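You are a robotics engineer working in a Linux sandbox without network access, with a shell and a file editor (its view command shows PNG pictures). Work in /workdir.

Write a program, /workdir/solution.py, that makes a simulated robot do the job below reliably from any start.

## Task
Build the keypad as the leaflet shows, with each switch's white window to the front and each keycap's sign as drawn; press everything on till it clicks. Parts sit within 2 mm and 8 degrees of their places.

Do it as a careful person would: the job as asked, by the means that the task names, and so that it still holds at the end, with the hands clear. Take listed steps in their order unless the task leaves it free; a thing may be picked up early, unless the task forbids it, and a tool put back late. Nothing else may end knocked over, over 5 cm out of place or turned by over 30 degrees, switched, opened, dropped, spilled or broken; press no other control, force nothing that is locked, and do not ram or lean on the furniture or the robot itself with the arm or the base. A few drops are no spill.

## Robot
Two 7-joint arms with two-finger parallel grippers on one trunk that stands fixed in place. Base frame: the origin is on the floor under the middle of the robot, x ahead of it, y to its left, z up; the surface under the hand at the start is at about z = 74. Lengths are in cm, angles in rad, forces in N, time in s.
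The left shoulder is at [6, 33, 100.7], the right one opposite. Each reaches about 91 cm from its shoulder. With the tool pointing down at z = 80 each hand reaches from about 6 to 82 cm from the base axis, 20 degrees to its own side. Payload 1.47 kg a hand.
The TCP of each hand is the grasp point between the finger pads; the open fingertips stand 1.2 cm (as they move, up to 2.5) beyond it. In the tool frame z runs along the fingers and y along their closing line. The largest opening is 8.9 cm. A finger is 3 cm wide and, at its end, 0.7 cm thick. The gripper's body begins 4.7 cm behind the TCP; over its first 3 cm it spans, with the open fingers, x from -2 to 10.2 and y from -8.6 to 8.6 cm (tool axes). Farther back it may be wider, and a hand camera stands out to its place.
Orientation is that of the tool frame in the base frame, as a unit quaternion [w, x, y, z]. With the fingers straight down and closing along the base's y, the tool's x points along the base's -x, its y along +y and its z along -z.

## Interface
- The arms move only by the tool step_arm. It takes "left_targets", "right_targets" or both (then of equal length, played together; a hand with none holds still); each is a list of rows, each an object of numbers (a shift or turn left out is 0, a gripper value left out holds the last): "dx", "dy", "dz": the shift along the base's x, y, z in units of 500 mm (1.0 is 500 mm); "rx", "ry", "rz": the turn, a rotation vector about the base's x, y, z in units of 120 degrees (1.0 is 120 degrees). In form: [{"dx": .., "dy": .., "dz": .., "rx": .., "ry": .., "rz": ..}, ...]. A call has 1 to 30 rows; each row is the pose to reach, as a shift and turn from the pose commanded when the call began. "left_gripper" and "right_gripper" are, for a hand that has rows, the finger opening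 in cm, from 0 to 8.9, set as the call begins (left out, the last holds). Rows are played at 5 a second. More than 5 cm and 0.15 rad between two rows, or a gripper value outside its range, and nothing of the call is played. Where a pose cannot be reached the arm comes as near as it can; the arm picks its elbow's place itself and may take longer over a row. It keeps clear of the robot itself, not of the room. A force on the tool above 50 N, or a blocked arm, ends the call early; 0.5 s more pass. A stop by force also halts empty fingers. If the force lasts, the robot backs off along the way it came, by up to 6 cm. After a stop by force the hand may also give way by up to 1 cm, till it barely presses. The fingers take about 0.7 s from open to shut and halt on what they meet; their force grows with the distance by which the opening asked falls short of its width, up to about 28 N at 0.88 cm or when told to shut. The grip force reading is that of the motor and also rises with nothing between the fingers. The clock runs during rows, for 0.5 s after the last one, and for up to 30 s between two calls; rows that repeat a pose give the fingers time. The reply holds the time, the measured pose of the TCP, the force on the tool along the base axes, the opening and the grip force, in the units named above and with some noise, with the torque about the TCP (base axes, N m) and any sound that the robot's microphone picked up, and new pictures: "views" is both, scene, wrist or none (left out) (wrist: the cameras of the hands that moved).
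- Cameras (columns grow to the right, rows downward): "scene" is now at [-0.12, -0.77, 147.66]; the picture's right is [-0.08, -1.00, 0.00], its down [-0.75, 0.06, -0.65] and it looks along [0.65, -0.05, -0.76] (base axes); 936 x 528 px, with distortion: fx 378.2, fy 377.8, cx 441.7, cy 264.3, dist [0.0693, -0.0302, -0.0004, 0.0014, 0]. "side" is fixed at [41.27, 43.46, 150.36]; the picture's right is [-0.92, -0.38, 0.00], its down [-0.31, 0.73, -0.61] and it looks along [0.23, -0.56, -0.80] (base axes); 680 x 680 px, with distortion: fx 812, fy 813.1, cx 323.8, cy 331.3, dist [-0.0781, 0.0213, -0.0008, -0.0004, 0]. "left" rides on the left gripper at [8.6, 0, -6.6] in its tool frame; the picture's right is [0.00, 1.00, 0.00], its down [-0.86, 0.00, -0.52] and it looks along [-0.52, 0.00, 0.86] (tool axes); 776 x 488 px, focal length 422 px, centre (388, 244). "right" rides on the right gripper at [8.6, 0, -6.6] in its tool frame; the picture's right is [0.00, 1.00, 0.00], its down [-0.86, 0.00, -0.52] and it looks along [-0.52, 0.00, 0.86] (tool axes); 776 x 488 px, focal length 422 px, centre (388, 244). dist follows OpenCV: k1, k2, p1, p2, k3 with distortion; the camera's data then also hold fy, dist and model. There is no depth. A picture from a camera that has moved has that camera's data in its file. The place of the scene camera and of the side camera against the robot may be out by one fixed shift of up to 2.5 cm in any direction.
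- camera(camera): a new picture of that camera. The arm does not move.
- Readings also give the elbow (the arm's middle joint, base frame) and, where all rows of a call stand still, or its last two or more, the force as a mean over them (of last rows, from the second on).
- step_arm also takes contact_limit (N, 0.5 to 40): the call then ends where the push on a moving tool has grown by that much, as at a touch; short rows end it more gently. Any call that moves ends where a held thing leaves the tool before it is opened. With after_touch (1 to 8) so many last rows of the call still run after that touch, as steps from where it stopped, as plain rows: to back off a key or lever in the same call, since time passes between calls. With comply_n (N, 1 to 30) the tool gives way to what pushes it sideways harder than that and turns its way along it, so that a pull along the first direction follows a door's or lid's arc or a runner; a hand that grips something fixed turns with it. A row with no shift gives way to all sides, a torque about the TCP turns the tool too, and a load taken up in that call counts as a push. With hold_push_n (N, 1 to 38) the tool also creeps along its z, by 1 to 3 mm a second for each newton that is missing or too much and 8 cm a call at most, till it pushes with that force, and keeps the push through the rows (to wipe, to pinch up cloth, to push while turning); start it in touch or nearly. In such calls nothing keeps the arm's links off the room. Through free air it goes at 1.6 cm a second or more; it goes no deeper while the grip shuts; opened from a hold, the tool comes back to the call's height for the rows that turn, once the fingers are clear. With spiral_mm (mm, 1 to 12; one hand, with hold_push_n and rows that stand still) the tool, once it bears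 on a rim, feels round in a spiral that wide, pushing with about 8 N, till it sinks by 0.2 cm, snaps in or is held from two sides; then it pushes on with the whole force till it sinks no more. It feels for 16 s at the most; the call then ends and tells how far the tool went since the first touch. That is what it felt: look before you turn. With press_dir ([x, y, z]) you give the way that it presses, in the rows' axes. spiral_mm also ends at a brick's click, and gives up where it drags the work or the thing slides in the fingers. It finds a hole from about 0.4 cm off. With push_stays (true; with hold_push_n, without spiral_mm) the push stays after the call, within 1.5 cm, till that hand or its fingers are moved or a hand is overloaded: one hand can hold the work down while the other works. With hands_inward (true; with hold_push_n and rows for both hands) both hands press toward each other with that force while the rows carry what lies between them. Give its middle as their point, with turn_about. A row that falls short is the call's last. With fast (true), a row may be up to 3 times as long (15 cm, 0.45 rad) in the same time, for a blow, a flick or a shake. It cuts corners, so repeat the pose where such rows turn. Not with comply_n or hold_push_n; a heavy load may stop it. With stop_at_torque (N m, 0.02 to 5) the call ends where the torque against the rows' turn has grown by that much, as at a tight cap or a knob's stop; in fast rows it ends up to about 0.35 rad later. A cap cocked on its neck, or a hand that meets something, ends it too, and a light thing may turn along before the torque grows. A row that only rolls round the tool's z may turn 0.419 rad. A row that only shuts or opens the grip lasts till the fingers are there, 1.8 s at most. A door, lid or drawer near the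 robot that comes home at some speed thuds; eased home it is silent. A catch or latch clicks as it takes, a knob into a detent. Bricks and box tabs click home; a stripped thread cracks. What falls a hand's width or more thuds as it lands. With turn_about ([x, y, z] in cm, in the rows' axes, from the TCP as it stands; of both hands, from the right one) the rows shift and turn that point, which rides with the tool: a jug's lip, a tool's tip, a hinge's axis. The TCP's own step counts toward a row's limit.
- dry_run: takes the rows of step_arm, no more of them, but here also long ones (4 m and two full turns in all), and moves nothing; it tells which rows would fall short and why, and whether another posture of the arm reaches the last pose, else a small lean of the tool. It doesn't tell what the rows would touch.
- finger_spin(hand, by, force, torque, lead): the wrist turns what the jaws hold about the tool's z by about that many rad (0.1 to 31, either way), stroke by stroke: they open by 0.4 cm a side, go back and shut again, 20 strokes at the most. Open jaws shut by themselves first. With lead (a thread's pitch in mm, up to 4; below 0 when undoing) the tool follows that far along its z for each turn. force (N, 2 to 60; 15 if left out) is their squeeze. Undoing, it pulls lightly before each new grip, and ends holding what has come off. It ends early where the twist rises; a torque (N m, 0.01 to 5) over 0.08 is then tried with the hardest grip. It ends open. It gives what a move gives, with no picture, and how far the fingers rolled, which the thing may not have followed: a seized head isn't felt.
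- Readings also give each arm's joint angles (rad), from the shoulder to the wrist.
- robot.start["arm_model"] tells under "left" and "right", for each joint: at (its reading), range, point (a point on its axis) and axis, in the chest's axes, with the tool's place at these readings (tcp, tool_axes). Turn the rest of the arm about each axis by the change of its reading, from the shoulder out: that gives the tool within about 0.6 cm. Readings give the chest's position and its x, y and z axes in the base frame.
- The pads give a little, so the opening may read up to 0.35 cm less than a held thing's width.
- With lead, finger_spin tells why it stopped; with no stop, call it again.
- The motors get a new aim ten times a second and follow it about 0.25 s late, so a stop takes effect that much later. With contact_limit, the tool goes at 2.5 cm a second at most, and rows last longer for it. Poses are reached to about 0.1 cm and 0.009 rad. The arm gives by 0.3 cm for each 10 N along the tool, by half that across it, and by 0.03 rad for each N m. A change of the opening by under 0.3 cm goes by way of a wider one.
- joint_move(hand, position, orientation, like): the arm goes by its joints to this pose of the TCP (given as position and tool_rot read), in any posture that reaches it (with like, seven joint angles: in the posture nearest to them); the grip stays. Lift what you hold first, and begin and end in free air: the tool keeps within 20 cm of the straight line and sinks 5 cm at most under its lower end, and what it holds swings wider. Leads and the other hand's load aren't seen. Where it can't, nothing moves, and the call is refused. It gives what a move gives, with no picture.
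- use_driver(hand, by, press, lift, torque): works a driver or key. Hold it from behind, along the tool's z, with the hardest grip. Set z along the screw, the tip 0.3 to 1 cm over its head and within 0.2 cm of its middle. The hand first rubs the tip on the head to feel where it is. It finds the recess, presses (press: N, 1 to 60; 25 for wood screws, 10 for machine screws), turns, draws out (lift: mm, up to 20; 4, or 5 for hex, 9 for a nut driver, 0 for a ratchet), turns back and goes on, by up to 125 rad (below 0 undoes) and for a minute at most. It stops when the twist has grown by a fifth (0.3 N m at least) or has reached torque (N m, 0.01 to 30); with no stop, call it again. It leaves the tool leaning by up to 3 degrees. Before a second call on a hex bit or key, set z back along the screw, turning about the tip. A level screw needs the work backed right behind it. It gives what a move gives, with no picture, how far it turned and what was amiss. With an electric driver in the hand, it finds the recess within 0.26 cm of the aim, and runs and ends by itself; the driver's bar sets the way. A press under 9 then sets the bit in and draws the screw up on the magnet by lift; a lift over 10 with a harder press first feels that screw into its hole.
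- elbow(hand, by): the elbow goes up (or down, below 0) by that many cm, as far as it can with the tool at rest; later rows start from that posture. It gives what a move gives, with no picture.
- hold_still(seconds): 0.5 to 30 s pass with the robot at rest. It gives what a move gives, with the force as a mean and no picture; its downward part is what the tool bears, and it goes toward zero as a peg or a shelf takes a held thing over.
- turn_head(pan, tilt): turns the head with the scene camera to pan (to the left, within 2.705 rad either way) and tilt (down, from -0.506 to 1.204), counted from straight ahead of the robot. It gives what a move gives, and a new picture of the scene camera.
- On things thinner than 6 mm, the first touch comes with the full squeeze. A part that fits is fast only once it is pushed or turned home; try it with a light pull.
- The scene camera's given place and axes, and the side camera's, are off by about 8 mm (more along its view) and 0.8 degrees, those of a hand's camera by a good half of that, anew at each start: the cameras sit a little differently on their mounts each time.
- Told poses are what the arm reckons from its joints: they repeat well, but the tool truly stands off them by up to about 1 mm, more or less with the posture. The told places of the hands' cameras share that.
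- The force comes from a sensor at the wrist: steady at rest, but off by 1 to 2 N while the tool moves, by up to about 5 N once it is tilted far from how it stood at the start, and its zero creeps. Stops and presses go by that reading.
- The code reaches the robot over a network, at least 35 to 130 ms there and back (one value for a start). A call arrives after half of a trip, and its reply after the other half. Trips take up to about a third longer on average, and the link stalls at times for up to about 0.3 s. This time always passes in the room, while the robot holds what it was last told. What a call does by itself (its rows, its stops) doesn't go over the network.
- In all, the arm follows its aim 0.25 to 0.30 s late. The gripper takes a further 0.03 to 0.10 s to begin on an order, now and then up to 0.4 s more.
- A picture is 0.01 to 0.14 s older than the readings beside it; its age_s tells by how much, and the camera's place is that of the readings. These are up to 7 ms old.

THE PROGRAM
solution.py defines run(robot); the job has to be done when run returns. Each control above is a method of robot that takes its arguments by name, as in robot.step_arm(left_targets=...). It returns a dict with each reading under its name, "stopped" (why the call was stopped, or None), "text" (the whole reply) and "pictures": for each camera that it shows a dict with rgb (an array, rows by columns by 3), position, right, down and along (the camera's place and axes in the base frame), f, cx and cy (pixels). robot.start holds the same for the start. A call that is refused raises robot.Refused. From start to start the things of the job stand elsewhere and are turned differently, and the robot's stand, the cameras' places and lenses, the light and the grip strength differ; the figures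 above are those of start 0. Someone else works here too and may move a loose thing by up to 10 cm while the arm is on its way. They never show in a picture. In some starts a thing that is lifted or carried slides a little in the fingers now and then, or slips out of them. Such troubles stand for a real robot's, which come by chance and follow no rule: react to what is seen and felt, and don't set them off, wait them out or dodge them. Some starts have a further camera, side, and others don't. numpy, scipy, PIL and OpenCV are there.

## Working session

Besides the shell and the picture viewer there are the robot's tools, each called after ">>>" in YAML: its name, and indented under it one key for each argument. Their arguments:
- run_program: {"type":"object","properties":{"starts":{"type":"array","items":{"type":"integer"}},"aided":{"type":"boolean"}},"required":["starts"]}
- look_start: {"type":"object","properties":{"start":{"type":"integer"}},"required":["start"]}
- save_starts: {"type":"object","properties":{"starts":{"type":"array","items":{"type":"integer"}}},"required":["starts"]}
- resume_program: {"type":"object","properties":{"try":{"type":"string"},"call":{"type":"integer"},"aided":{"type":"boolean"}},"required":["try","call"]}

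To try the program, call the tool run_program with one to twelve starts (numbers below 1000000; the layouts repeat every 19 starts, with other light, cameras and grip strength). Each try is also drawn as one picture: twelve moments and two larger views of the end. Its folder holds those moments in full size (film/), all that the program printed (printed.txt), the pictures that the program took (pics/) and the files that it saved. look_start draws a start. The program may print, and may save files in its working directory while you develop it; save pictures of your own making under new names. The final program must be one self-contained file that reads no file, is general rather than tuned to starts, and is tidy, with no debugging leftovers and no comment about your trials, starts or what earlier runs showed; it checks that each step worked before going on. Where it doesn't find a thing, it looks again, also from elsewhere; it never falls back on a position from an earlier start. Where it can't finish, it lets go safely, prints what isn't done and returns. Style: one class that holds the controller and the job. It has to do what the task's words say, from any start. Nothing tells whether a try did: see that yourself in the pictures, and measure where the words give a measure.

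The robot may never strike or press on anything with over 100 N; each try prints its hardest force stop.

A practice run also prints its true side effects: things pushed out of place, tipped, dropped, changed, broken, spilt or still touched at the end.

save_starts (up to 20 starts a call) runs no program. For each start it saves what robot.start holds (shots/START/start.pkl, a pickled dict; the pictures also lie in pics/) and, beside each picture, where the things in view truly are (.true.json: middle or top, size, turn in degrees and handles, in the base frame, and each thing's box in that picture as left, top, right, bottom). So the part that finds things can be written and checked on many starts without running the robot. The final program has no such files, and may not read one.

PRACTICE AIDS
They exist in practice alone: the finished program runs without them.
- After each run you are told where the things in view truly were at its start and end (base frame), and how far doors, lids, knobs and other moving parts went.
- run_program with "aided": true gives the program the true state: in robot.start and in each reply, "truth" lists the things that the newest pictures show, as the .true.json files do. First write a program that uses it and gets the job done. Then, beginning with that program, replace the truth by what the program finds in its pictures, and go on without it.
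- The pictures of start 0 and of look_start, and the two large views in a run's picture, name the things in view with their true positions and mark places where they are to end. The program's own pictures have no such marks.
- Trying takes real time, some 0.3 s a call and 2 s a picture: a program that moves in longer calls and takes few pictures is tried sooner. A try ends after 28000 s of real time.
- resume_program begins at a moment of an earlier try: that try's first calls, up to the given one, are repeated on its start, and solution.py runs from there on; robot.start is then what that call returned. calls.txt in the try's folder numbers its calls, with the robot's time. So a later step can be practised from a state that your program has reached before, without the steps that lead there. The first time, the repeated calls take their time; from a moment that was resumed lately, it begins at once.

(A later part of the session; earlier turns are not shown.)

```bash
cd /workdir && f() { awk -v a=$2 -v b=$3 '$1>=a && $1<=b' runs/013_start$1/log.txt | cut -c1-175; echo ---; }; f 1 358 364; f 1 423 428; f 4 187 192; f 8 257 291 | grep -v "follow\|eased"; f 8 323 333; f 1 138 144; f 1 819 828
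```

```text
 358  724.9 plan switch left cost 9.55 from [50.73 10.73 75.42] 74.36 to [61.71 13.89 75.71] 0.00 leans 69.36 5.00 own 1.24
 361  734.5    seen 0.84 [-0.12 0.06 0.00 0.000 0.000 -0.011]
 363  736.9       NOTE stopped in row 4 (left hand): the force on the tool changed by as much as was asked; the commanded pose now lies on the row's line, as far along as the 
 363  736.9       settle [-0.03 0.03 0.86 0.000 -0.004 -0.001]
 363  736.9 TROUBLE a finger met something beside the switch
---
 423  855.3    follow tray [0.02 -0.01 -0.00 -0.000 0.000 0.000] 0.93
 423  855.3    noticed screen 0.82 [68.16 10.92 75.74 2.21 2.18 0.009]
 423  855.3 plan screen left cost 15.71 from [68.16 10.92 75.74] 177.93 to [50.95 10.80 75.96] 90.00 leans 69.21 22.00 own 1.76
 425  869.2    seen 0.82 [0.03 -0.02 -0.04 -0.005 0.026 0.008]
 427  872.0       NOTE stopped in row 4 (left hand): the force on the tool changed by as much as was asked; the commanded pose now lies on the row's line, as far along as the 
 427  872.0       settle [0.01 0.06 0.82 0.000 0.001 0.008]
 427  872.0 TROUBLE a finger met something beside the screen
---
 187  265.1 plan switch left cost 9.49 from [50.73 5.63 75.38] 74.36 to [55.74 8.99 75.70] 0.00 leans 69.36 5.00 own 1.24
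 189  272.4    seen 0.83 [-0.08 -0.08 0.00 -0.000 0.000 -0.019]
 191  274.8       NOTE stopped in row 4 (left hand): the force on the tool changed by as much as was asked; the commanded pose now lies on the row's line, as far along as the 
 191  274.8       settle [0.03 -0.04 0.85 -0.000 -0.002 -0.000]
 191  274.8 TROUBLE a finger met something beside the switch
---
 257  419.4    noticed switch 0.68 [50.69 5.51 75.50 -0.50 1.26 0.70]
 257  419.4 plan switch right cost 9.84 from [50.69 5.51 75.50] 75.77 to [55.67 8.90 75.71] 0.00 leans 8.00 68.00 own 1.54
 259  433.3    seen 0.85 [-0.02 -0.05 -0.00 -0.002 -0.003 0.001]
 261  435.7       settle [-0.00 -0.05 -0.03 0.003 -0.001 -0.002]
 262  436.7    gripped 1.58 [-0.20 0.50 0.50] [0.01 -0.04 -0.01 0.003 -0.001 -0.002]
 265  441.6    in hand 0.86 [0.02 -0.03 0.03 -0.057 0.000 -0.000] w 1.58
 267  442.6    in hand 0.82 [-0.00 0.00 0.01 -0.011 0.003 0.001] w 1.58
 268  443.8       press [-0.14 0.05 1.30 -0.008 -0.001 -0.005] [-2.70 -1.00 6.20] 
 272  446.3    in hand 0.84 [-0.00 0.00 0.00 -0.003 -0.001 0.000] w 1.58
 273  447.5       press [-0.03 0.06 1.27 -0.008 0.000 -0.009] [-3.00 -1.00 4.90] 
 277  450.1    in hand 0.86 [-0.00 0.00 0.00 -0.003 0.001 -0.000] w 1.58
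 278  451.1       press [0.11 0.07 1.19 -0.005 0.001 0.005] [1.20 0.50 3.70] 
 282  453.6    in hand 0.85 [-0.00 0.00 0.00 -0.001 -0.002 -0.000] w 1.58
 283  454.6       press [0.09 -0.04 1.19 -0.009 -0.003 -0.007] [-0.80 -1.90 4.10] 
 287  457.0    in hand 0.85 [-0.00 0.00 0.00 -0.001 -0.002 -0.001] w 1.58
 288  458.0       press [0.04 0.12 1.23 -0.004 0.002 0.001] [-0.40 1.30 4.90] 
 290  459.6 TROUBLE the switch would not go in
---
 323  509.5 plan switch left cost 1.43 from [55.71 15.30 75.72] 0.00 to [55.94 -4.56 76.40] 0.00 leans 0.00 0.00 own 0.87
 326  515.7    follow tray [-0.00 0.07 0.03 -0.000 0.000 0.001] 0.85
 326  515.7    seen 0.83 [-0.00 0.12 0.03 -0.001 0.001 0.007]
 328  518.3       settle [-0.02 -0.02 0.03 -0.002 -0.004 0.001]
 329  519.3    gripped 1.39 [-0.30 0.20 -0.10] [-0.03 -0.02 0.03 -0.002 -0.004 0.001]
 331  521.7       NOTE stopped in row 3 (left hand): the held thing left the tool; the commanded pose is now the measured one
 331  521.7 TROUBLE the part slipped out of the fingers
---
 138  236.1    follow tray [-0.01 0.02 -0.00 0.000 0.000 0.004] 0.68
 138  236.1    seen 0.83 [0.01 -0.01 -0.01 -0.001 -0.000 0.018]
 140  238.7       settle [-0.05 -0.02 0.02 0.001 0.000 0.006]
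 141  239.7    gripped 1.36 [-0.70 0.10 1.60] [-0.02 -0.01 0.02 0.001 0.000 0.006]
 143  243.5       NOTE stopped in row 10 (left hand): the held thing left the tool; the commanded pose is now the measured one
 143  243.5 TROUBLE the part slipped out of the fingers
---
 819 1607.0 ==== seat 17 cpu 484.30
 819 1607.0 plan knob left cost 1.02 from [74.51 10.62 74.66] 0.04 to [60.11 -2.97 76.72] 0.00 leans 4.97 5.00 own 0.75
 822 1615.8    seen 0.80 [-0.06 -0.02 0.05 -0.000 -0.003 -0.000]
 824 1618.3       settle [0.07 0.08 0.01 -0.002 -0.007 -0.003]
 825 1619.3    gripped 2.11 [0.50 -0.10 0.00] [0.06 0.07 0.00 -0.002 -0.005 -0.003]
 827 1621.7       NOTE stopped in row 3 (left hand): the held thing left the tool; the commanded pose is now the measured one
 827 1621.7 TROUBLE the part slipped out of the fingers
---
```

```bash
cd /workdir && ls && wc -l src/* && cat build.sh go.sh ed.py
```

```text
__pycache__
ba0.pkl
ba0.py
ba1.pkl
ba1.py
build.sh
cal17.pkl
cals.pkl
cases
dev.py
drops.pkl
ed.py
g_body.pkl
go.sh
inhand.pkl
kin.py
lib.py
old
pics
replay.py
runs
shots
sol.py
solution.py
src
start0
t1.py
t_body.py
t_cal.py
t_cand.py
t_cases.py
t_col.py
t_crop.py
t_crowd.py
t_drop.py
t_drop2.py
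t_drop3.py
t_drop4.py
t_drop5.py
t_feat.py
t_find.py
t_hand.py
t_hand0.py
t_knob.py
t_knob2.py
t_lad.py
t_map.py
t_mat.py
t_multi.py
t_own.py
t_parts.py
t_push.py
t_reach.py
t_refit.py
t_reg.py
t_route.py
t_scr.py
t_scr2.py
t_scr3.py
t_scr4.py
t_st.py
t_surv.py
t_tint.py
tools.py
v
vdev.py
x_drop.py
  139 src/a_geometry.py
  135 src/b_parts.py
  170 src/c_vision.py
  256 src/d_finding.py
  247 src/e_planning.py
  762 src/f_robot.py
  106 src/z_dev.py
 1815 total
#!/bin/sh
cd /workdir && cat src/[a-z]_*.py > sol.py
#!/bin/sh
# go.sh [extra python line]: builds, installs as solution.py and archives under the next run number
cd /workdir && ./build.sh && cp sol.py solution.py && echo "$1" >> solution.py && python -c "import solution" && n=$(ls runs | cut -c1-3 | sort -n | tail -1) && n=$(printf %03d $(expr $n + 1)) && cp solution.py old/sol_$n.py && echo next run $n && date
def sub(p,*pairs):
    p='/workdir/src/'+[f for f in __import__('os').listdir('/workdir/src') if f.startswith(p)][0]
    s=open(p).read()
    for a,b in zip(pairs[::2],pairs[1::2]):
        assert s.count(a)==1,(p,s.count(a),a); s=s.replace(a,b)
    open(p,'w').write(s)
def between(p,a,b,new):
    p='/workdir/src/'+[f for f in __import__('os').listdir('/workdir/src') if f.startswith(p)][0]
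    s=open(p).read(); assert s.count(a)==1,(a,s.count(a)); i=s.index(a); k=s.index(b,i+1)
    open(p,'w').write(s[:i]+new+s[k:])
```

```bash
cd /workdir && cat src/a_geometry.py src/b_parts.py
```

```text
"""Builds the keypad of the leaflet: switches, screen, two rows of keycaps, knobs.

Every part has a small polygon model.  The hand cameras find a part by comparing drawn models
with the picture and measure its pose by fitting the model's edges.  A planner picks the hand
and the grasp that suit both the part's pose and its seat, and each part is pressed till it clicks.
Lengths are in cm, forces in N, angles in rad; a pose is a 4 x 4 matrix.
"""
from contextlib import suppress
from itertools import product
from operator import itemgetter
from types import SimpleNamespace as Record

import cv2
import numpy as np
from scipy import ndimage
from scipy.spatial import ConvexHull, cKDTree
from scipy.spatial.transform import Rotation

X, Y, Z = np.eye(3)
SAME, DEG = np.eye(4), np.pi / 180
first = itemgetter(0)


# ---------------------------------------------------------------- poses

def shift(at):
    pose = np.eye(4)
    pose[:3, 3] = at
    return pose


def turn(vector):
    pose = np.eye(4)
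    pose[:3, :3] = cv2.Rodrigues(np.asarray(vector, float))[0]
    return pose


def inverse(pose):
    return np.linalg.inv(pose)


def moved(pose, points):
    return np.asarray(points) @ pose[:3, :3].T + pose[:3, 3]


def origin(pose):
    return pose[:3, 3]


def placed(pose, at):
    """The pose's orientation at another position."""
    return shift(at - origin(pose)) @ pose


def nudged(pose, step):
    """The pose shifted by step[:3] and turned about its own origin by step[3:]."""
    return placed(turn(step[3:6]) @ pose, origin(pose) + step[:3])


def levelled(pose):
    """The pose with only its turn about the vertical."""
    return shift(origin(pose)) @ turn(np.arctan2(pose[1, 0], pose[0, 0]) * Z)


def difference(start, goal):
    """The step that nudges one pose into the other."""
    spin = Rotation.from_matrix(goal[:3, :3] @ start[:3, :3].T).as_rotvec()
    return np.r_[origin(goal) - origin(start), spin]


def length(vectors):
    return np.linalg.norm(vectors, axis=-1)


def unit(vectors):
    return vectors / (length(vectors)[..., None] + 1e-9)


def tilt(pose):
    return np.arccos(np.clip(pose[2, 2], -1, 1))


def grid(*axes):
    return np.stack(np.meshgrid(*axes, indexing="ij"), -1).reshape(-1, len(axes))


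# ---------------------------------------------------------------- models

def outline(half_x, half_y, z, radius=0.0, x=0.0, y=0.0, steps=3):
    """A level rectangle with rounded corners."""
    corners = []
    for k, (sx, sy) in enumerate([(1, 1), (-1, 1), (-1, -1), (1, -1)]):
        for angle in np.linspace(k, k + 1, steps + 1 if radius else 1) * np.pi / 2:
            corners.append([x + sx * (half_x - radius) + radius * np.cos(angle),
                            y + sy * (half_y - radius) + radius * np.sin(angle), z])
    return np.array(corners)


def circle(radius, z, x=0.0, y=0.0, sides=20):
    angles = np.arange(sides) * 2 * np.pi / sides
    return np.c_[x + radius * np.cos(angles), y + radius * np.sin(angles), np.full(sides, z)]


def solid(low, high, colour, marks=(), side=None):
    """The faces between two outlines, then flat marks on them: (corners, colour, group)."""
    walls = [np.array([low[k - 1], low[k], high[k], high[k - 1]]) for k in range(len(low))]
    return ([(low, colour, "under"), (high, colour, "top")]
            + [(wall, side or colour, "side") for wall in walls]
            + [(np.array(corners), paint, "mark") for corners, paint in marks])


def prism(ring, height, colour, marks=(), side=None):
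    return solid(ring, ring + height * Z, colour, marks, side)


def model(*solids, spacing=0.12):
    """Joins convex solids that are stacked along z and samples their edges."""
    groups, faces, samples = {}, [], []
    for number, pieces in enumerate(solids):
        middle = np.vstack([pieces[0][0], pieces[1][0]]).mean(0)
        for corners, colour, name in pieces:
            group = groups.setdefault((colour, name, number), len(groups))
            centre, following = corners.mean(0), np.roll(corners, -1, 0)
            normal = unit(np.cross(corners - centre, following - centre).sum(0))
            for a, b in zip(corners, following):
                count = max(1, round(length(b - a) / spacing))
                samples += [(a + (b - a) * (k + 0.5) / count, unit(b - a), len(faces),
                             min(1.0, length(b - a) / spacing)) for k in range(count)]
            faces.append((corners, centre, normal * np.sign(normal @ (centre - middle)),
                          group, middle[2]))
    rings, centres, normals, group, level = zip(*faces)
    spots, tangents, face, weight = map(np.array, zip(*samples))
    points, ends = np.vstack(rings), np.cumsum([len(ring) for ring in rings])
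    return Record(points=points, spans=list(zip(np.r_[0, ends[:-1]], ends)),
                  centres=np.array(centres), normals=np.array(normals), group=np.array(group),
                  level=np.array(level), colours=np.array([key[0] for key in groups], float),
                  spots=spots, tangents=tangents, face=face, weight=weight,
                  middle=(points.min(0) + points.max(0)) / 2,
                  radius=length(np.ptp(points, axis=0)) / 2)


# ---------------------------------------------------------------- the kit
# A part's x points to the back of the keypad, its y to the left and its z up.

WHITE, BLACK, STEEL, GOLD = (205, 202, 195), (30, 28, 28), (148, 150, 152), (160, 125, 55)
ANY_SHADE = (0, 0, 0)
MAT_BLUE, BOARD_BLUE, STEM_RED = (108, 135, 158), (43, 73, 130), (135, 52, 48)

PLAY = [[(-0.355, 0.48), (-0.355, -0.48), (0.48, 0)]]
FORWARD = [[(-0.51, 0.42), (-0.51, -0.42), (0.02, 0)], [(0, 0.42), (0, -0.42), (0.52, 0)]]
EJECT = [[(-0.475, -0.1), (0.475, -0.1), (0, 0.47)],
         [(-0.475, -0.42), (0.475, -0.42), (0.475, -0.22), (-0.475, -0.22)]]
SKIP = [[(-0.42, 0.4), (-0.42, -0.4), (0.23, 0)],
        [(0.26, -0.4), (0.445, -0.4), (0.445, 0.4), (0.26, 0.4)]]
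ARROW = [[(-0.43, 0), (0.43, 0), (0, 0.51)],
         [(-0.145, -0.5), (0.145, -0.5), (0.145, 0), (-0.145, 0)]]

# The leaflet's keycaps, back row then front row, from the left: colour, sign, its way, ink.
KEYCAPS = {"blue keycap": ((45, 76, 130), FORWARD, -1, WHITE),
           "green keycap": ((52, 115, 65), PLAY, 1, WHITE),
           "purple keycap": ((94, 68, 130), FORWARD, 1, WHITE),
           "red keycap": ((150, 56, 51), EJECT, 1, WHITE),
           "white keycap": ((180, 180, 175), SKIP, -1, BLACK),
           "yellow keycap": ((165, 145, 50), SKIP, 1, BLACK),
           "orange keycap": ((180, 98, 47), ARROW, -1, WHITE),
           "pink keycap": ((180, 117, 146), ARROW, 1, BLACK)}
HOLES = list(product((0.2, -3.8), (4.8, 2.7, 0.6, -1.5)))
SHAFTS = [(0.2, -4.8), (-3.8, -4.8)]
SCREEN_PLACE = (4.105, 1.655)
POCKETS = list(product((3.0, -3.0), (4.8, 1.6, -1.6, -4.8)))
TABLE, BODY_HEIGHT, TRAY_HEIGHT, MAT_HEIGHT, RAIL_HEIGHT = 74.0, 1.7, 1.0, 0.7, 0.4


def body_model():
    grey, dark = (62, 64, 72), (15, 25, 15)
    marks = [(outline(0.722, 0.722, 0, 0, x, y), dark) for x, y in HOLES]
    marks += [(outline(1.215, 2.22, 0, 0, *SCREEN_PLACE), WHITE),
              (outline(1.115, 2.12, 0, 0, *SCREEN_PLACE), grey),
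              (outline(0.27, 0.72, 0, 0, SCREEN_PLACE[0] + 0.595, SCREEN_PLACE[1]), dark)]
    shafts = [piece for x, y in SHAFTS for piece in (prism(circle(0.585, 0, x, y, 6), 0.23, STEEL),
                                                     prism(circle(0.3, 0.23, x, y, 12), 1.02, STEEL))]
    return model(prism(outline(6.0, 6.8, -1.5, 0.65), 1.5, grey, marks, side=(45, 55, 70)),
                 *shafts, spacing=0.2)


def switch_model():
    def square(half, z):
        return outline(half, half, z, 0.06, steps=1)

    window = [(outline(0.17, 0.415, 0.65, 0, x=-0.535), WHITE),
              ([(-0.705, -0.415, 0.65), (-0.705, 0.415, 0.65), (-0.72, 0.415, 0.25),
                (-0.72, -0.415, 0.25)], WHITE)]
    cross = [(outline(*halves, 1.02), (95, 40, 36)) for halves in ((0.19, 0.06), (0.06, 0.19))]
    pins = [prism(outline(0.02, 0.085, -0.8, 0, 0.42, y), 0.3, GOLD) for y in (-0.32, 0.32)]
    return model(prism(circle(0.19, -0.8, sides=8), 0.3, BLACK), *pins,
                 solid(square(0.6, -0.5), square(0.7, -0.3), BLACK),
                 prism(square(0.7, -0.3), 0.3, BLACK),
                 prism(square(0.785, 0), 0.03, BLACK),
                 solid(square(0.72, 0.03), outline(0.667, 0.638, 0.65, 0.06, steps=1), BLACK, window),
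                 prism(square(0.3, 0.65), 0.28, STEM_RED),
                 solid(square(0.3, 0.93), square(0.23, 1.02), STEM_RED, cross), spacing=0.08)


def keycap_model(colour, sign, way, ink):
    shoulder = outline(0.865, 0.865, 1.0, 0.14, steps=2)
    marks = [([(way * up, -way * right, 1.055) for right, up in piece], ink) for piece in sign]
    shade = tuple(0.55 * value for value in colour)
    hollows = [(outline(0.75, 0.75, 0), shade), (outline(0.45, 0.45, 0.13), colour), (outline(0.3, 0.3, 0.13), shade)]
    return model(solid(outline(0.895, 0.895, 0, 0.14, steps=2), shoulder, colour, hollows),
                 solid(shoulder, outline(0.81, 0.81, 1.055, 0.1, steps=2), colour, marks), spacing=0.08)


def screen_model():
    shoulder = outline(1.0, 2.0, 0.96, 0.11, steps=2)
    marks = [(outline(0.52, 1.645, 1.0, 0, x=-0.237), ANY_SHADE)]
    marks += [(circle(0.11, 1.0, 0.615, y, 8), STEEL) for y in (-0.45, -0.15, 0.15, 0.45)]
    return model(prism(outline(0.25, 0.7, -0.7, 0, x=0.595), 0.7, BLACK),
                 solid(shoulder - 0.96 * Z, shoulder, BOARD_BLUE),
                 solid(shoulder, outline(0.96, 1.96, 1.0, 0.11, steps=2), BOARD_BLUE, marks), spacing=0.1)


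BODY = body_model()
TRAY = model(prism(outline(4.6, 6.5, -TRAY_HEIGHT, 0.4), TRAY_HEIGHT, WHITE,
                   [(outline(0.735, 0.735, 0, 0, x, y), (70, 72, 75)) for x, y in POCKETS]), spacing=0.2)
HOLDER = model(prism(outline(1.2, 2.2, -0.95, 0.2), 0.95, WHITE,
                     [(outline(0.27, 0.73, 0, 0, x=0.59), (80, 80, 80))]))
SWITCH, SCREEN = switch_model(), screen_model()
KNOB = model(prism(circle(1.1, 0), 1.47, STEEL, [(circle(0.32, 0), BLACK)], side=ANY_SHADE), spacing=0.1)

# A finger's z points outward from its pad and its y from the tip toward the wrist.
FINGER = model(prism(outline(1.46, 1.91, 0, 0.3, y=2.045), 0.21, BLACK),
               prism(outline(1.5, 2.13, 0.21, 0.28, y=2.13), 0.51, BLACK),
               prism(outline(0.75, 2.65, 0.72, 0.7, y=3.35), 0.69, BLACK), spacing=0.2)
KNUCKLE = model(prism(outline(1.5, 1.7, 0.2, y=5.8), 1.9, BLACK),
                solid(outline(1.5, 1.4, 2.1, y=6.1), outline(1.5, 0.2, 5.0, y=7.3), BLACK), spacing=1.0)


def tip_depth(width):
    """How far the fingertips stand beyond the TCP at this opening."""
    return 2.46 - 5.83 + np.sqrt(5.83 ** 2 - (width / 2 - 0.8) ** 2)


def finger_poses(width):
    one = shift([0, width / 2, tip_depth(width)]) @ turn(-90 * DEG * X)
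    return [one, turn(np.pi * Z) @ one]


def middle_of(part):
    return moved(part.pose, part.kind.shape.middle)


def lying(shape, down):
    """The model's pose on level ground, over the origin, with that direction downward."""
    axis = np.cross(down, -Z)
    pose = turn(np.arccos(np.clip(-down[2], -1, 1)) * (unit(axis) if length(axis) > 1e-4 else X))
    return shift([*-moved(pose, shape.middle)[:2], -moved(pose, shape.points)[:, 2].min()]) @ pose


def all_round(count):
    """Directions that are evenly spread over the sphere."""
    z, angle = np.linspace(-1, 1, count), 2.4 * np.arange(count)
    return np.c_[np.sqrt(1 - z ** 2)[:, None] * np.c_[np.cos(angle), np.sin(angle)], z]


def stable_poses(shape):
    """All ways in which the model can lie."""
    points = shape.points - shape.centres.mean(0) * Z * 0.5 - shape.middle * Z * 0.5
    downs = []
    for *down, offset in sorted(ConvexHull(points).equations.tolist(), key=lambda face: -face[3]):
        rocked = unit(np.array(down) + 0.1 * grid(*[(-1, 0, 1)] * 3))
        steady = (rocked @ points.T).max(1).min() > -offset - 1e-3
        if steady and all(other @ down < 0.96 for other in downs):
            downs.append(np.array(down))
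    return [lying(shape, down) for down in downs]
```

```bash
cd /workdir && cat src/c_vision.py src/d_finding.py
```

```text
# ---------------------------------------------------------------- pictures
# A view is a picture with its camera: rgb, focal length f, centre, pose, and the fingers in it.

EDGE_WEIGHT = 0.1


def pixels(view, points):
    """Projects points that are given in the camera's own frame."""
    return points[..., :2] / np.maximum(points[..., 2:], 0.3) * view.f + view.centre


def project(view, points):
    return pixels(view, moved(inverse(view.pose), points))


def on_level(view, spots, z):
    """Where the rays through these pixels meet the height z."""
    flat = (np.asarray(spots, float) - view.centre) / view.f
    rays = np.concatenate([flat, np.ones_like(flat[..., :1])], -1) @ view.pose[:3, :3].T
    return origin(view.pose) + rays * (z - view.pose[2, 3]) / np.minimum(rays[..., 2:], -0.05)


def sample(image, spots, method=cv2.INTER_LINEAR):
    return cv2.remap(image, spots.astype("f4"), None, method, borderMode=cv2.BORDER_REPLICATE)


def paint(canvas, view, shape, pose, values, zoom=1):
    """Draws a model, posed in the camera's frame, with one value for each face."""
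    eye = origin(inverse(pose))
    spots = (pixels(view, moved(pose, shape.points)) + 0.5) * zoom - 0.5
    spots = np.round(np.clip(spots, -3e4, 3e4) * 16).astype("i4")
    facing = ((eye - shape.centres) * shape.normals).sum(1) > 0
    order = np.argsort(-abs(shape.level - eye[2]), kind="stable")
    for k in order[facing[order]]:
        cv2.fillConvexPoly(canvas, spots[slice(*shape.spans[k])], values[k], shift=4)


def cover(view, things):
    """The pixels that posed models take up, with a margin."""
    mask = np.zeros(view.rgb.shape[:2], "u1")
    for shape, pose in things:
        paint(mask, view, shape, inverse(view.pose) @ pose, [1] * len(shape.spans))
    return cv2.dilate(mask, np.ones((7, 7), "u1"))


def edge_profiles(view, things, pose, reach):
    """Samples the visible edges of a group of models and reads the picture across each.

    Returns the samples in the group's frame, their pixels, normals and weights, and how much
    the picture looks like that edge at each half pixel within the reach.
    """
    height, width = view.hidden.shape
    labels = np.zeros((2 * height, 2 * width), "i4")
    firsts = np.cumsum([1] + [len(shape.colours) for shape, _ in things])
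    depths = [-length(origin(pose @ own)) for _, own in things[1:]]
    rows = []
    for k in [0, *(1 + np.argsort(depths))]:
        shape, own = things[k]
        here = pose @ own
        paint(labels, view, shape, here, (firsts[k] + shape.group).tolist(), 2)
        rays = unit(origin(inverse(here)) - shape.centres)
        front = ((rays * shape.normals).sum(1) > 0.03)[shape.face]
        face = shape.face[front]
        rows.append((moved(own, shape.spots[front]), shape.tangents[front] @ own[:3, :3].T,
                     moved(own, shape.centres[face]), firsts[k] + shape.group[face],
                     shape.weight[front]))
    points, tangents, centres, label, weight = map(np.concatenate, zip(*rows))
    spots = pixels(view, moved(pose, points))
    along = unit(pixels(view, moved(pose, points + 0.01 * tangents)) - spots)
    normals = along[:, ::-1] * [1, -1]
    normals *= np.sign(((spots - pixels(view, moved(pose, centres))) * normals).sum(1))[:, None]

    def look_up(image, at, zoom):
        column, row = np.clip((at + 0.5) * zoom, 0, np.array(image.shape[::-1]) - 1).astype(int).T
        return image[row, column]

    within, inner, outer, beyond = (look_up(labels, spots + side * normals, 2)
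                                    for side in (-3.0, -0.8, 1.0, 3.0))
    colours = np.vstack([np.zeros(3)] + [shape.colours for shape, _ in things])
    contrast = colours[inner] - colours[outer]
    crease = (outer > 0) & (length(contrast) < 35)
    keep = ((inner == label) & (outer != label) & (look_up(view.hidden, spots, 1) == 0)
            & (~crease | (within == inner) & (beyond == outer))
            & (spots > 4).all(1) & (spots < [width - 5, height - 5]).all(1))
    if keep.sum() < 12:
        return None
    weight = weight * np.where(crease, 0.15, np.where(outer > 0, 1.0, 0.7))
    known = colours[inner].any(1) & colours[outer].any(1) & ~crease
    points, spots, along, normals, contrast, known, weight = (
        a[keep] for a in (points, spots, along, normals, contrast, known, weight))
    steps = np.arange(-2 * reach - 3, 2 * reach + 4) / 2
    lines = spots[:, None] + steps[:, None] * normals[:, None]
    seen = sum(sample(view.rgb, lines + k * along[:, None]) for k in (-1, 0, 1)) / 3
    slope = seen[:, 1:-5] + seen[:, 2:-4] - seen[:, 4:-2] - seen[:, 5:-1]
    slope /= 25 + 0.5 * ndimage.uniform_filter1d(seen.mean(2), 9, axis=1)[:, 3:-3, None]
    tint = contrast - contrast.mean(1, keepdims=True)
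    as_drawn = (slope * unit(contrast)[:, None]).sum(2)
    in_any_light = 3 * (slope * unit(tint)[:, None]).sum(2) * (length(tint) > 35)[:, None]
    response = np.minimum(length(slope), np.where(known[:, None], np.maximum(as_drawn, in_any_light), np.inf))
    return points, spots, normals, weight, response


def edge_targets(view, things, pose, reach):
    """Pairs edge samples with the edges of the picture; a wide reach first slides all together."""
    profiles = edge_profiles(view, things, pose, reach)
    if profiles is None:
        return np.zeros((0, 3)), np.zeros((0, 2)), np.zeros((0, 2)), np.zeros(0), np.zeros(0)
    points, spots, normals, weight, response = profiles
    steps = np.arange(-2 * reach, 2 * reach + 1) / 2
    rows = np.arange(len(spots))
    expected = np.zeros(len(spots))
    if reach > 3:
        slides = grid(*[np.arange(1 - reach, reach)] * 2)
        slides = slides[length(slides) <= reach - 1]
        index = np.round(2 * (slides @ normals.T + reach)).astype(int)
        score = np.tanh(np.maximum(response, 0))[rows, index] @ weight
        expected = normals @ slides[np.argmax(score * (1 - 0.1 * length(slides) / reach))]
    peaks = (response[:, 1:-1] >= response[:, :-2]) & (response[:, 1:-1] > response[:, 2:])
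    near = np.exp(-0.5 * ((steps[1:-1] - expected[:, None]) / min(reach * 0.6, 2.5)) ** 2)
    best = 1 + np.argmax(peaks * response[:, 1:-1] * near, axis=1)
    before, top, after = (response[rows, best + k] for k in (-1, 0, 1))
    offset = steps[best] + np.clip(0.25 * (after - before) / (2 * top - before - after + 1e-6), -1, 1)
    trust = peaks[rows, best - 1] * np.clip((top - 0.15) / 0.35, 0, 1)
    return points, spots + offset[:, None] * normals, normals, weight, trust


def align(sightings, poses_of, sigmas, reaches):
    """Finds the parameters for which the models' edges lie on those of the pictures.

    A sighting is a view and a group of models, and poses_of gives each group's pose in its
    camera's frame.  The sigmas say how far from zero the parameters may be.  Returns the
    parameters and, for each sighting, the share of its edges that fit.
    """
    sigmas = np.asarray(sigmas, float)
    x = np.zeros(len(sigmas))
    for reach in reaches:
        pairs = [edge_targets(*sighting, pose, reach) for sighting, pose in zip(sightings, poses_of(x))]

        def misses(x):
            return [((pixels(view, moved(pose, points)) - targets) * normals).sum(1)
                    for (view, _), pose, (points, targets, normals, _, _)
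                    in zip(sightings, poses_of(x), pairs)]

        weight = np.concatenate([pair[3] * pair[4] for pair in pairs]) * EDGE_WEIGHT
        for scale in (reach, reach / 2, 1.0, 0.6):
            miss = np.concatenate(misses(x))
            slopes = np.array([np.concatenate(misses(x + step)) - miss
                               for step in 1e-4 * np.eye(len(x))]) / 1e-4
            weighted = slopes * weight / (1 + (miss / scale) ** 2)
            x = x - np.linalg.solve(weighted @ slopes.T + np.diag(sigmas ** -2),
                                    weighted @ miss + x / sigmas ** 2)
    return x, [pair[3] @ (pair[4] * (abs(miss) < 0.9)) / max(pair[3].sum(), 15)
               for miss, pair in zip(misses(x), pairs)]


def fit(views, things, pose, sigmas, reaches=(6, 3, 2), axes=SAME):
    """Refines a pose from pictures.  Its sigmas are for shifts along and turns about the axes."""
    cameras = [inverse(view.pose) for view in views]

    def pose_of(x):
        return nudged(pose, (x[:6].reshape(2, 3) @ axes[:3, :3].T).ravel())

    def poses_of(x):
        slack = x[6:].reshape(-1, 3)
        return [camera @ shift(off) @ pose_of(x) for camera, off in zip(cameras, [*slack, -slack.sum(0)])]

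    x, shares = align([(view, things) for view in views], poses_of, [*sigmas, *[0.05] * 3 * (len(views) - 1)], reaches)
    return pose_of(x), np.mean(shares)


# ---------------------------------------------------------------- finding things

SLIDING, TUMBLING = [0.3, 0.3, 0.06, 0.01, 0.01, 0.2], [0.3, 0.3, 0.3, 0.2, 0.2, 0.2]


def overhead(view, centre, half, density):
    """The picture as a camera at the same place would see it looking straight down."""
    size = 2 * int(half * density) + 1
    top = Record(pose=placed(turn(np.pi * X), origin(view.pose)), centre=np.zeros(2),
                 f=density * (view.pose[2, 3] - centre[2]))
    top.centre = size // 2 - project(top, centre)
    spots = grid(np.arange(size), np.arange(size))[:, ::-1].reshape(size, size, 2)
    spots = project(view, on_level(top, spots, centre[2]))
    blur = 0.4 * view.f / length(centre - origin(view.pose)) / density
    top.rgb = sample(cv2.GaussianBlur(view.rgb, (0, 0), max(blur, 0.3)), spots)
    top.hidden = cv2.remap(view.hidden, spots.astype("f4"), None, cv2.INTER_NEAREST, borderValue=1)
    return top


def edge_field(rgb):
    """The direction of the edge at each pixel, whichever side is the brighter."""
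    shade = np.log(rgb.astype("f4") + 20)
    field = ((cv2.Sobel(shade, -1, 1, 0) + 1j * cv2.Sobel(shade, -1, 0, 1)) ** 2).sum(2)
    field /= abs(field) + 0.15
    return np.dstack([field.real, field.imag]).astype("f4")


def hue(rgb):
    shade = np.log(rgb + 20.0)
    return shade - shade.mean(-1, keepdims=True)


def features(rgb, shape):
    """Colours with their hue stressed; only hue where glass may gleam, only edges for mirroring metal."""
    if shape is KNOB:
        return edge_field(rgb)
    shade = 0 if shape is SCREEN else np.log(rgb + 20.0)
    return (shade + 3.5 * hue(rgb)).astype("f4")


def likeness_map(seen, template, shape):
    drawn = features(template, shape)
    if shape is KNOB:
        return cv2.matchTemplate(seen, drawn, cv2.TM_CCORR) / (1e-6 + 0.8 * length(drawn).sum())
    return cv2.matchTemplate(seen, drawn, cv2.TM_CCOEFF_NORMED)


def likenesses(view, things, seeds, shifts):
    """Yields for each seed pose how like the picture the models are at each of the shifts."""
    shape, eye = things[0][0], origin(view.pose)
    centre, density = moved(seeds[0], shape.middle), 12 / np.sqrt(shape.radius)
    sight = centre + shifts - eye
    slides = np.round((eye - centre + sight * (centre - eye)[2] / sight[:, 2:])[:, :2] * density).astype(int)
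    reach = abs(slides).max()
    top = overhead(view, centre, reach / density + shape.radius / max(unit(eye - centre)[2], 0.4) + 0.5, density)
    if top.hidden.mean() > 0.9:
        yield from [np.zeros(len(shifts))] * len(seeds)
        return
    ground = np.median(top.rgb[top.hidden == 0], axis=0)
    top.rgb[top.hidden > 0] = ground
    spots = project(top, np.vstack([moved(seed, shape.points) for seed in seeds]))
    low = np.maximum(spots.min(0) - 2, reach).astype(int)
    high = np.minimum(spots.max(0) + 4, len(top.rgb) - reach).astype(int)
    window = features(top.rgb[low[1] - reach:high[1] + reach, low[0] - reach:high[0] + reach], shape)
    frame, camera = Record(f=top.f, centre=top.centre - low), inverse(top.pose)
    blank = np.tile(ground + 500 * (shape is KNOB), (*(2 * (high - low))[::-1], 1))
    index = (reach - slides[:, 1]) * (2 * reach + 1) + reach + slides[:, 0]
    for seed in seeds:
        canvas = blank.copy()
        for piece, own in things:
            light = 0.72 + 0.28 * (piece.normals @ (seed @ own)[2, :3])
            paint(canvas, frame, piece, camera @ seed @ own,
                  (piece.colours[piece.group] * light[:, None]).tolist(), 2)
        template = cv2.resize(canvas, None, fx=0.5, fy=0.5, interpolation=cv2.INTER_AREA)
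        yield likeness_map(window, template, shape).ravel()[index]


def area(radius, step=0.09, lifts=0):
    """The shifts that cover a square, at one or several heights."""
    steps = step * np.arange(-int(radius / step), int(radius / step) + 1)
    return grid(steps, steps, lifts)


def search(views, things, seeds, shifts):
    """Shifts each seed pose to suit the pictures; returns (likeness, pose), the likeliest first."""
    totals = map(sum, zip(*[likenesses(view, things, seeds, shifts) for view in views]))
    found = [(total.max() / len(views), shift(shifts[np.argmax(total)]) @ seed) for total, seed in zip(totals, seeds)]
    return sorted(found, key=first, reverse=True)


def recognise(views, things, seeds, shifts, sigmas, tries=4):
    """The best of the likeliest seeds once their edges are fitted: its score and its pose."""
    tried, best = [], (0.0, seeds[0])
    size = things[0][0].radius * views[0].f / length(origin(seeds[0]) - origin(views[0].pose))
    reaches = (int(np.clip(0.13 * size, 4, 12)), 3, 2)
    matches = search(views, things, seeds, shifts)
    for likeness, pose in matches:
        if len(tried) == tries or likeness < max(0.3, matches[0][0] - 0.12):
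            break
        if all(length(difference(pose, other)[3:]) > 0.3 for other in tried):
            tried.append(pose)
            pose, share = fit(views, things, fit(views, things, pose, sigmas, reaches[:2])[0], sigmas, reaches[1:])
            likeness = max(0, search(views, things, [pose], area(0.2))[0][0])
            best = max(best, (np.sqrt(likeness * share), pose), key=first)
    return best


def turned_about(poses, at, steps=24):
    return [shift(at) @ turn(2 * np.pi * k / steps * Z) @ pose for pose in poses for k in range(steps)]


def peaks(score, spacing, least, count):
    rows, columns = np.nonzero((score == ndimage.maximum_filter(score, spacing)) & (score > least))
    return np.c_[columns, rows][np.argsort(-score[rows, columns])[:count]]


def blobs(top, colour, size, count):
    """The middles of the patches of about this colour and size that stand out from the ground."""
    ground = cv2.medianBlur(np.clip(top.rgb, 0, 255).astype("u1"), 31)
    apart = length(np.log(top.rgb + 20.0) - np.log(ground + 20.0))
    apart += 2 * length(hue(top.rgb) - hue(ground))
    unlike = length(hue(top.rgb) - hue(colour)) / (0.08 + 0.25 * length(hue(colour)))
    shade = np.maximum(abs(np.log((top.rgb.sum(2) + 1) / colour.sum())) - 0.9, 0) / 0.2
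    like = np.exp(-0.5 * (unlike ** 2 + shade ** 2)) * np.clip(apart / 0.4, 0, 1) * (top.hidden == 0)
    like = cv2.GaussianBlur(like, (0, 0), size)
    return peaks(like - cv2.GaussianBlur(like, (0, 0), 2 * size), int(5 * size), 0.04, count)


def discs(top, radius, count):
    """The middles of the round outlines of this radius."""
    half = int(radius) + 3
    inside = np.clip(radius + 0.5 - length(grid(*[np.arange(-half, half + 1)] * 2)), 0, 1)
    template = np.dstack([(100 + 60 * inside).reshape(2 * half + 1, -1)] * 3)
    score = np.pad(likeness_map(edge_field(top.rgb), template, KNOB), half)
    return peaks(score * (top.hidden == 0), 2 * half, 0.25, count)


def colour_match(view, kind, pose):
    """How well the part's main colour in the picture suits its kind, from 0 to 1."""
    mask = np.zeros(view.hidden.shape, "u1")
    main = length(kind.shape.colours[kind.shape.group] - kind.colour) < 1
    paint(mask, view, kind.shape, inverse(view.pose) @ pose, (1 + main).tolist())
    patch = (mask == 2) & (view.hidden == 0)
    if patch.sum() < max(8, 0.08 * np.count_nonzero(mask)):
        return 0.95
    seen, wanted = np.median(view.rgb[patch], axis=0) + 1, kind.colour / kind.colour.sum()
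    off = seen / seen.sum() - wanted
    paler = off @ (wanted - 1 / 3) / (0.02 + length(wanted - 1 / 3))
    return np.exp(-((off @ off - 1.04 * paler ** 2) / 0.07 ** 2) ** 2)


def identify(views, kind, seeds, sigmas, shifts=None, tries=4):
    """The score and pose of a part of this kind that lies about as one of the seeds does."""
    if shifts is None:
        shifts = area(0.5 + 0.4 * kind.shape.radius)
    score, pose = recognise(views, [(kind.shape, SAME)], seeds, shifts, sigmas, tries)
    return score * np.median([colour_match(view, kind, pose) for view in views]), pose


def masked(view, things):
    return Record(**{**vars(view), "hidden": view.hidden | cover(view, things)})


def in_view(view, point, margin=25):
    column, row = project(view, point).astype(int)
    height, width = view.hidden.shape
    return (margin <= column < width - margin and margin <= row < height - margin
            and not view.hidden[row - margin:row + margin, column - margin:column + margin].any())


def is_mat(rgb):
    red, green, blue = np.moveaxis(rgb, -1, 0)
    return (blue > 1.15 * red) & (blue > 1.05 * green) & (blue > 45) & (red > 0.48 * blue)


def white_balance(rgb):
    """The gains that give the mat its known colour."""
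    mat = rgb[is_mat(rgb)]
    return (MAT_BLUE / np.median(mat, axis=0) if len(mat) > 2000 else np.ones(3)).astype("f4")


def find_mat(views, body):
    """The work mat under the body, with a rail at each end, as posed models."""
    centre = origin(body) - BODY_HEIGHT * Z
    tops = [overhead(view, centre, 45, 6) for view in views]
    votes = sum(np.where(is_mat(top.rgb), 1, -1) * (top.hidden == 0) for top in tops)
    blue = ndimage.label(ndimage.binary_opening(votes > 0, iterations=2))[0]
    rows, columns = np.nonzero(blue == np.argmax(np.bincount(blue.ravel()) * (np.arange(blue.max() + 1) > 0)))
    corners = on_level(tops[0], cv2.boxPoints(cv2.minAreaRect(np.c_[columns, rows])), centre[2])
    depth, width = sorted([corners[1] - corners[0], corners[2] - corners[1]], key=length)
    pose = shift(corners.mean(0)) @ turn(np.arctan2(depth[1], depth[0]) * Z)
    half_x, half_y = length(depth) / 2 + 0.15, length(width) / 2
    rails = [prism(outline(half_x, 0.4, 0, y=side * (half_y + 0.3)), RAIL_HEIGHT, BLACK) for side in (-1, 1)]
    return model(prism(outline(half_x, half_y, -MAT_HEIGHT), MAT_HEIGHT, MAT_BLUE), *rails, spacing=9), pose


def stereo(one, other):
    """The points in space that two views agree on, apart from the mat."""
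    base = origin(other.pose) - origin(one.pose)
    ahead = one.pose[:3, 2] + other.pose[:3, 2]
    ahead = unit(ahead - unit(base) * (ahead @ unit(base)))
    f, size = one.f / 1.5, np.array([600, 380])
    spots = grid(np.arange(size[1]), np.arange(size[0]))[:, ::-1].reshape(*size[::-1], 2)
    rays = np.dstack([(spots - size / 2) / f, np.ones(size[::-1])])
    rays = rays @ np.array([unit(base), np.cross(ahead, unit(base)), ahead])
    span = 16 * int(f * length(base) / 20 / 16 + 1)
    pictures, hidden = [], []
    for view in (one, other):
        at = pixels(view, rays @ view.pose[:3, :3]).astype("f4")
        pictures.append(np.clip(sample(cv2.GaussianBlur(view.rgb, (0, 0), 0.7), at), 0, 255).astype("u1"))
        hidden.append(cv2.remap(view.hidden, at, None, cv2.INTER_NEAREST, borderValue=1))
    matcher = cv2.StereoSGBM_create(0, span, 5, 600, 4000, 1, 0, 12, 200, 1, cv2.STEREO_SGBM_MODE_SGBM_3WAY)
    disparity = matcher.compute(*[np.pad(rgb, ((0, 0), (span, 0), (0, 0))) for rgb in pictures])[:, span:] / 16
    partner = spots - disparity[..., None] * [1, 0]
    unlike = cv2.blur(length(hue(sample(pictures[1], partner)) - hue(pictures[0])), (5, 5))
    texture = cv2.blur(abs(cv2.Sobel(np.log(pictures[0].mean(2) + 20), -1, 1, 0)), (5, 5))
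    blocked = ndimage.maximum_filter(hidden[0] | sample(hidden[1], partner, cv2.INTER_NEAREST), 7)
    good = (disparity > 20) & (blocked == 0) & (unlike < 0.08) & (texture > 0.1) & ~is_mat(pictures[0])
    return origin(one.pose) + rays[good] * (f * length(base) / disparity[good])[:, None]


def fingers_in(view):
    """The robot's own fingers as a sighting, without the linkage that half hides them."""
    poses = finger_poses(view.width)
    hidden = cover(view, [(KNUCKLE, view.tool @ pose) for pose in poses])
    return Record(**{**vars(view), "hidden": hidden}), [(FINGER, pose) for pose in poses]


def mount_from_fingers(view):
    """A first estimate of how far the camera sits from its told place, from its own fingers."""
    sighting, told = fingers_in(view), inverse(view.told) @ view.tool
    results = []
    for ahead in np.arange(-1.6, 1.7, 0.4):
        x, shares = align([sighting], lambda x: [shift(-x - ahead * Z) @ told], [0.6, 0.6, 0.3],
                          (50, 10, 4))
        results.append((shares[0], np.r_[x + ahead * Z, 0, 0, 0]))
    return max(results, key=first)[1]


def calibrate(views, mount, body):
    """Fits the camera's mounting error and the body's pose to the body and fingers in the views."""
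    count = len(views)

    def poses_of(x):
        cameras = [inverse(view.told @ nudged(SAME, mount + x[:6])) for view in views]
        slack = x[12:].reshape(count, 4)
        return ([camera @ shift(off[:3]) @ nudged(body, x[6:12]) for camera, off in zip(cameras, slack)]
                + [camera @ view.tool @ shift(off[3] * Y)
                   for camera, view, off in zip(cameras, views, slack)])

    sightings = [(view, [(BODY, SAME)]) for view in views] + [fingers_in(view) for view in views]
    sigmas = [0.3] * 3 + [0.012] * 3 + [0.6] * 3 + [0.001, 0.001, 0.03] + [0.04, 0.04, 0.04, 0.06] * count
    x, shares = align(sightings, poses_of, sigmas, (20, 10, 5, 3, 2))
    return mount + x[:6], nudged(body, x[6:12]), np.array(shares)
```

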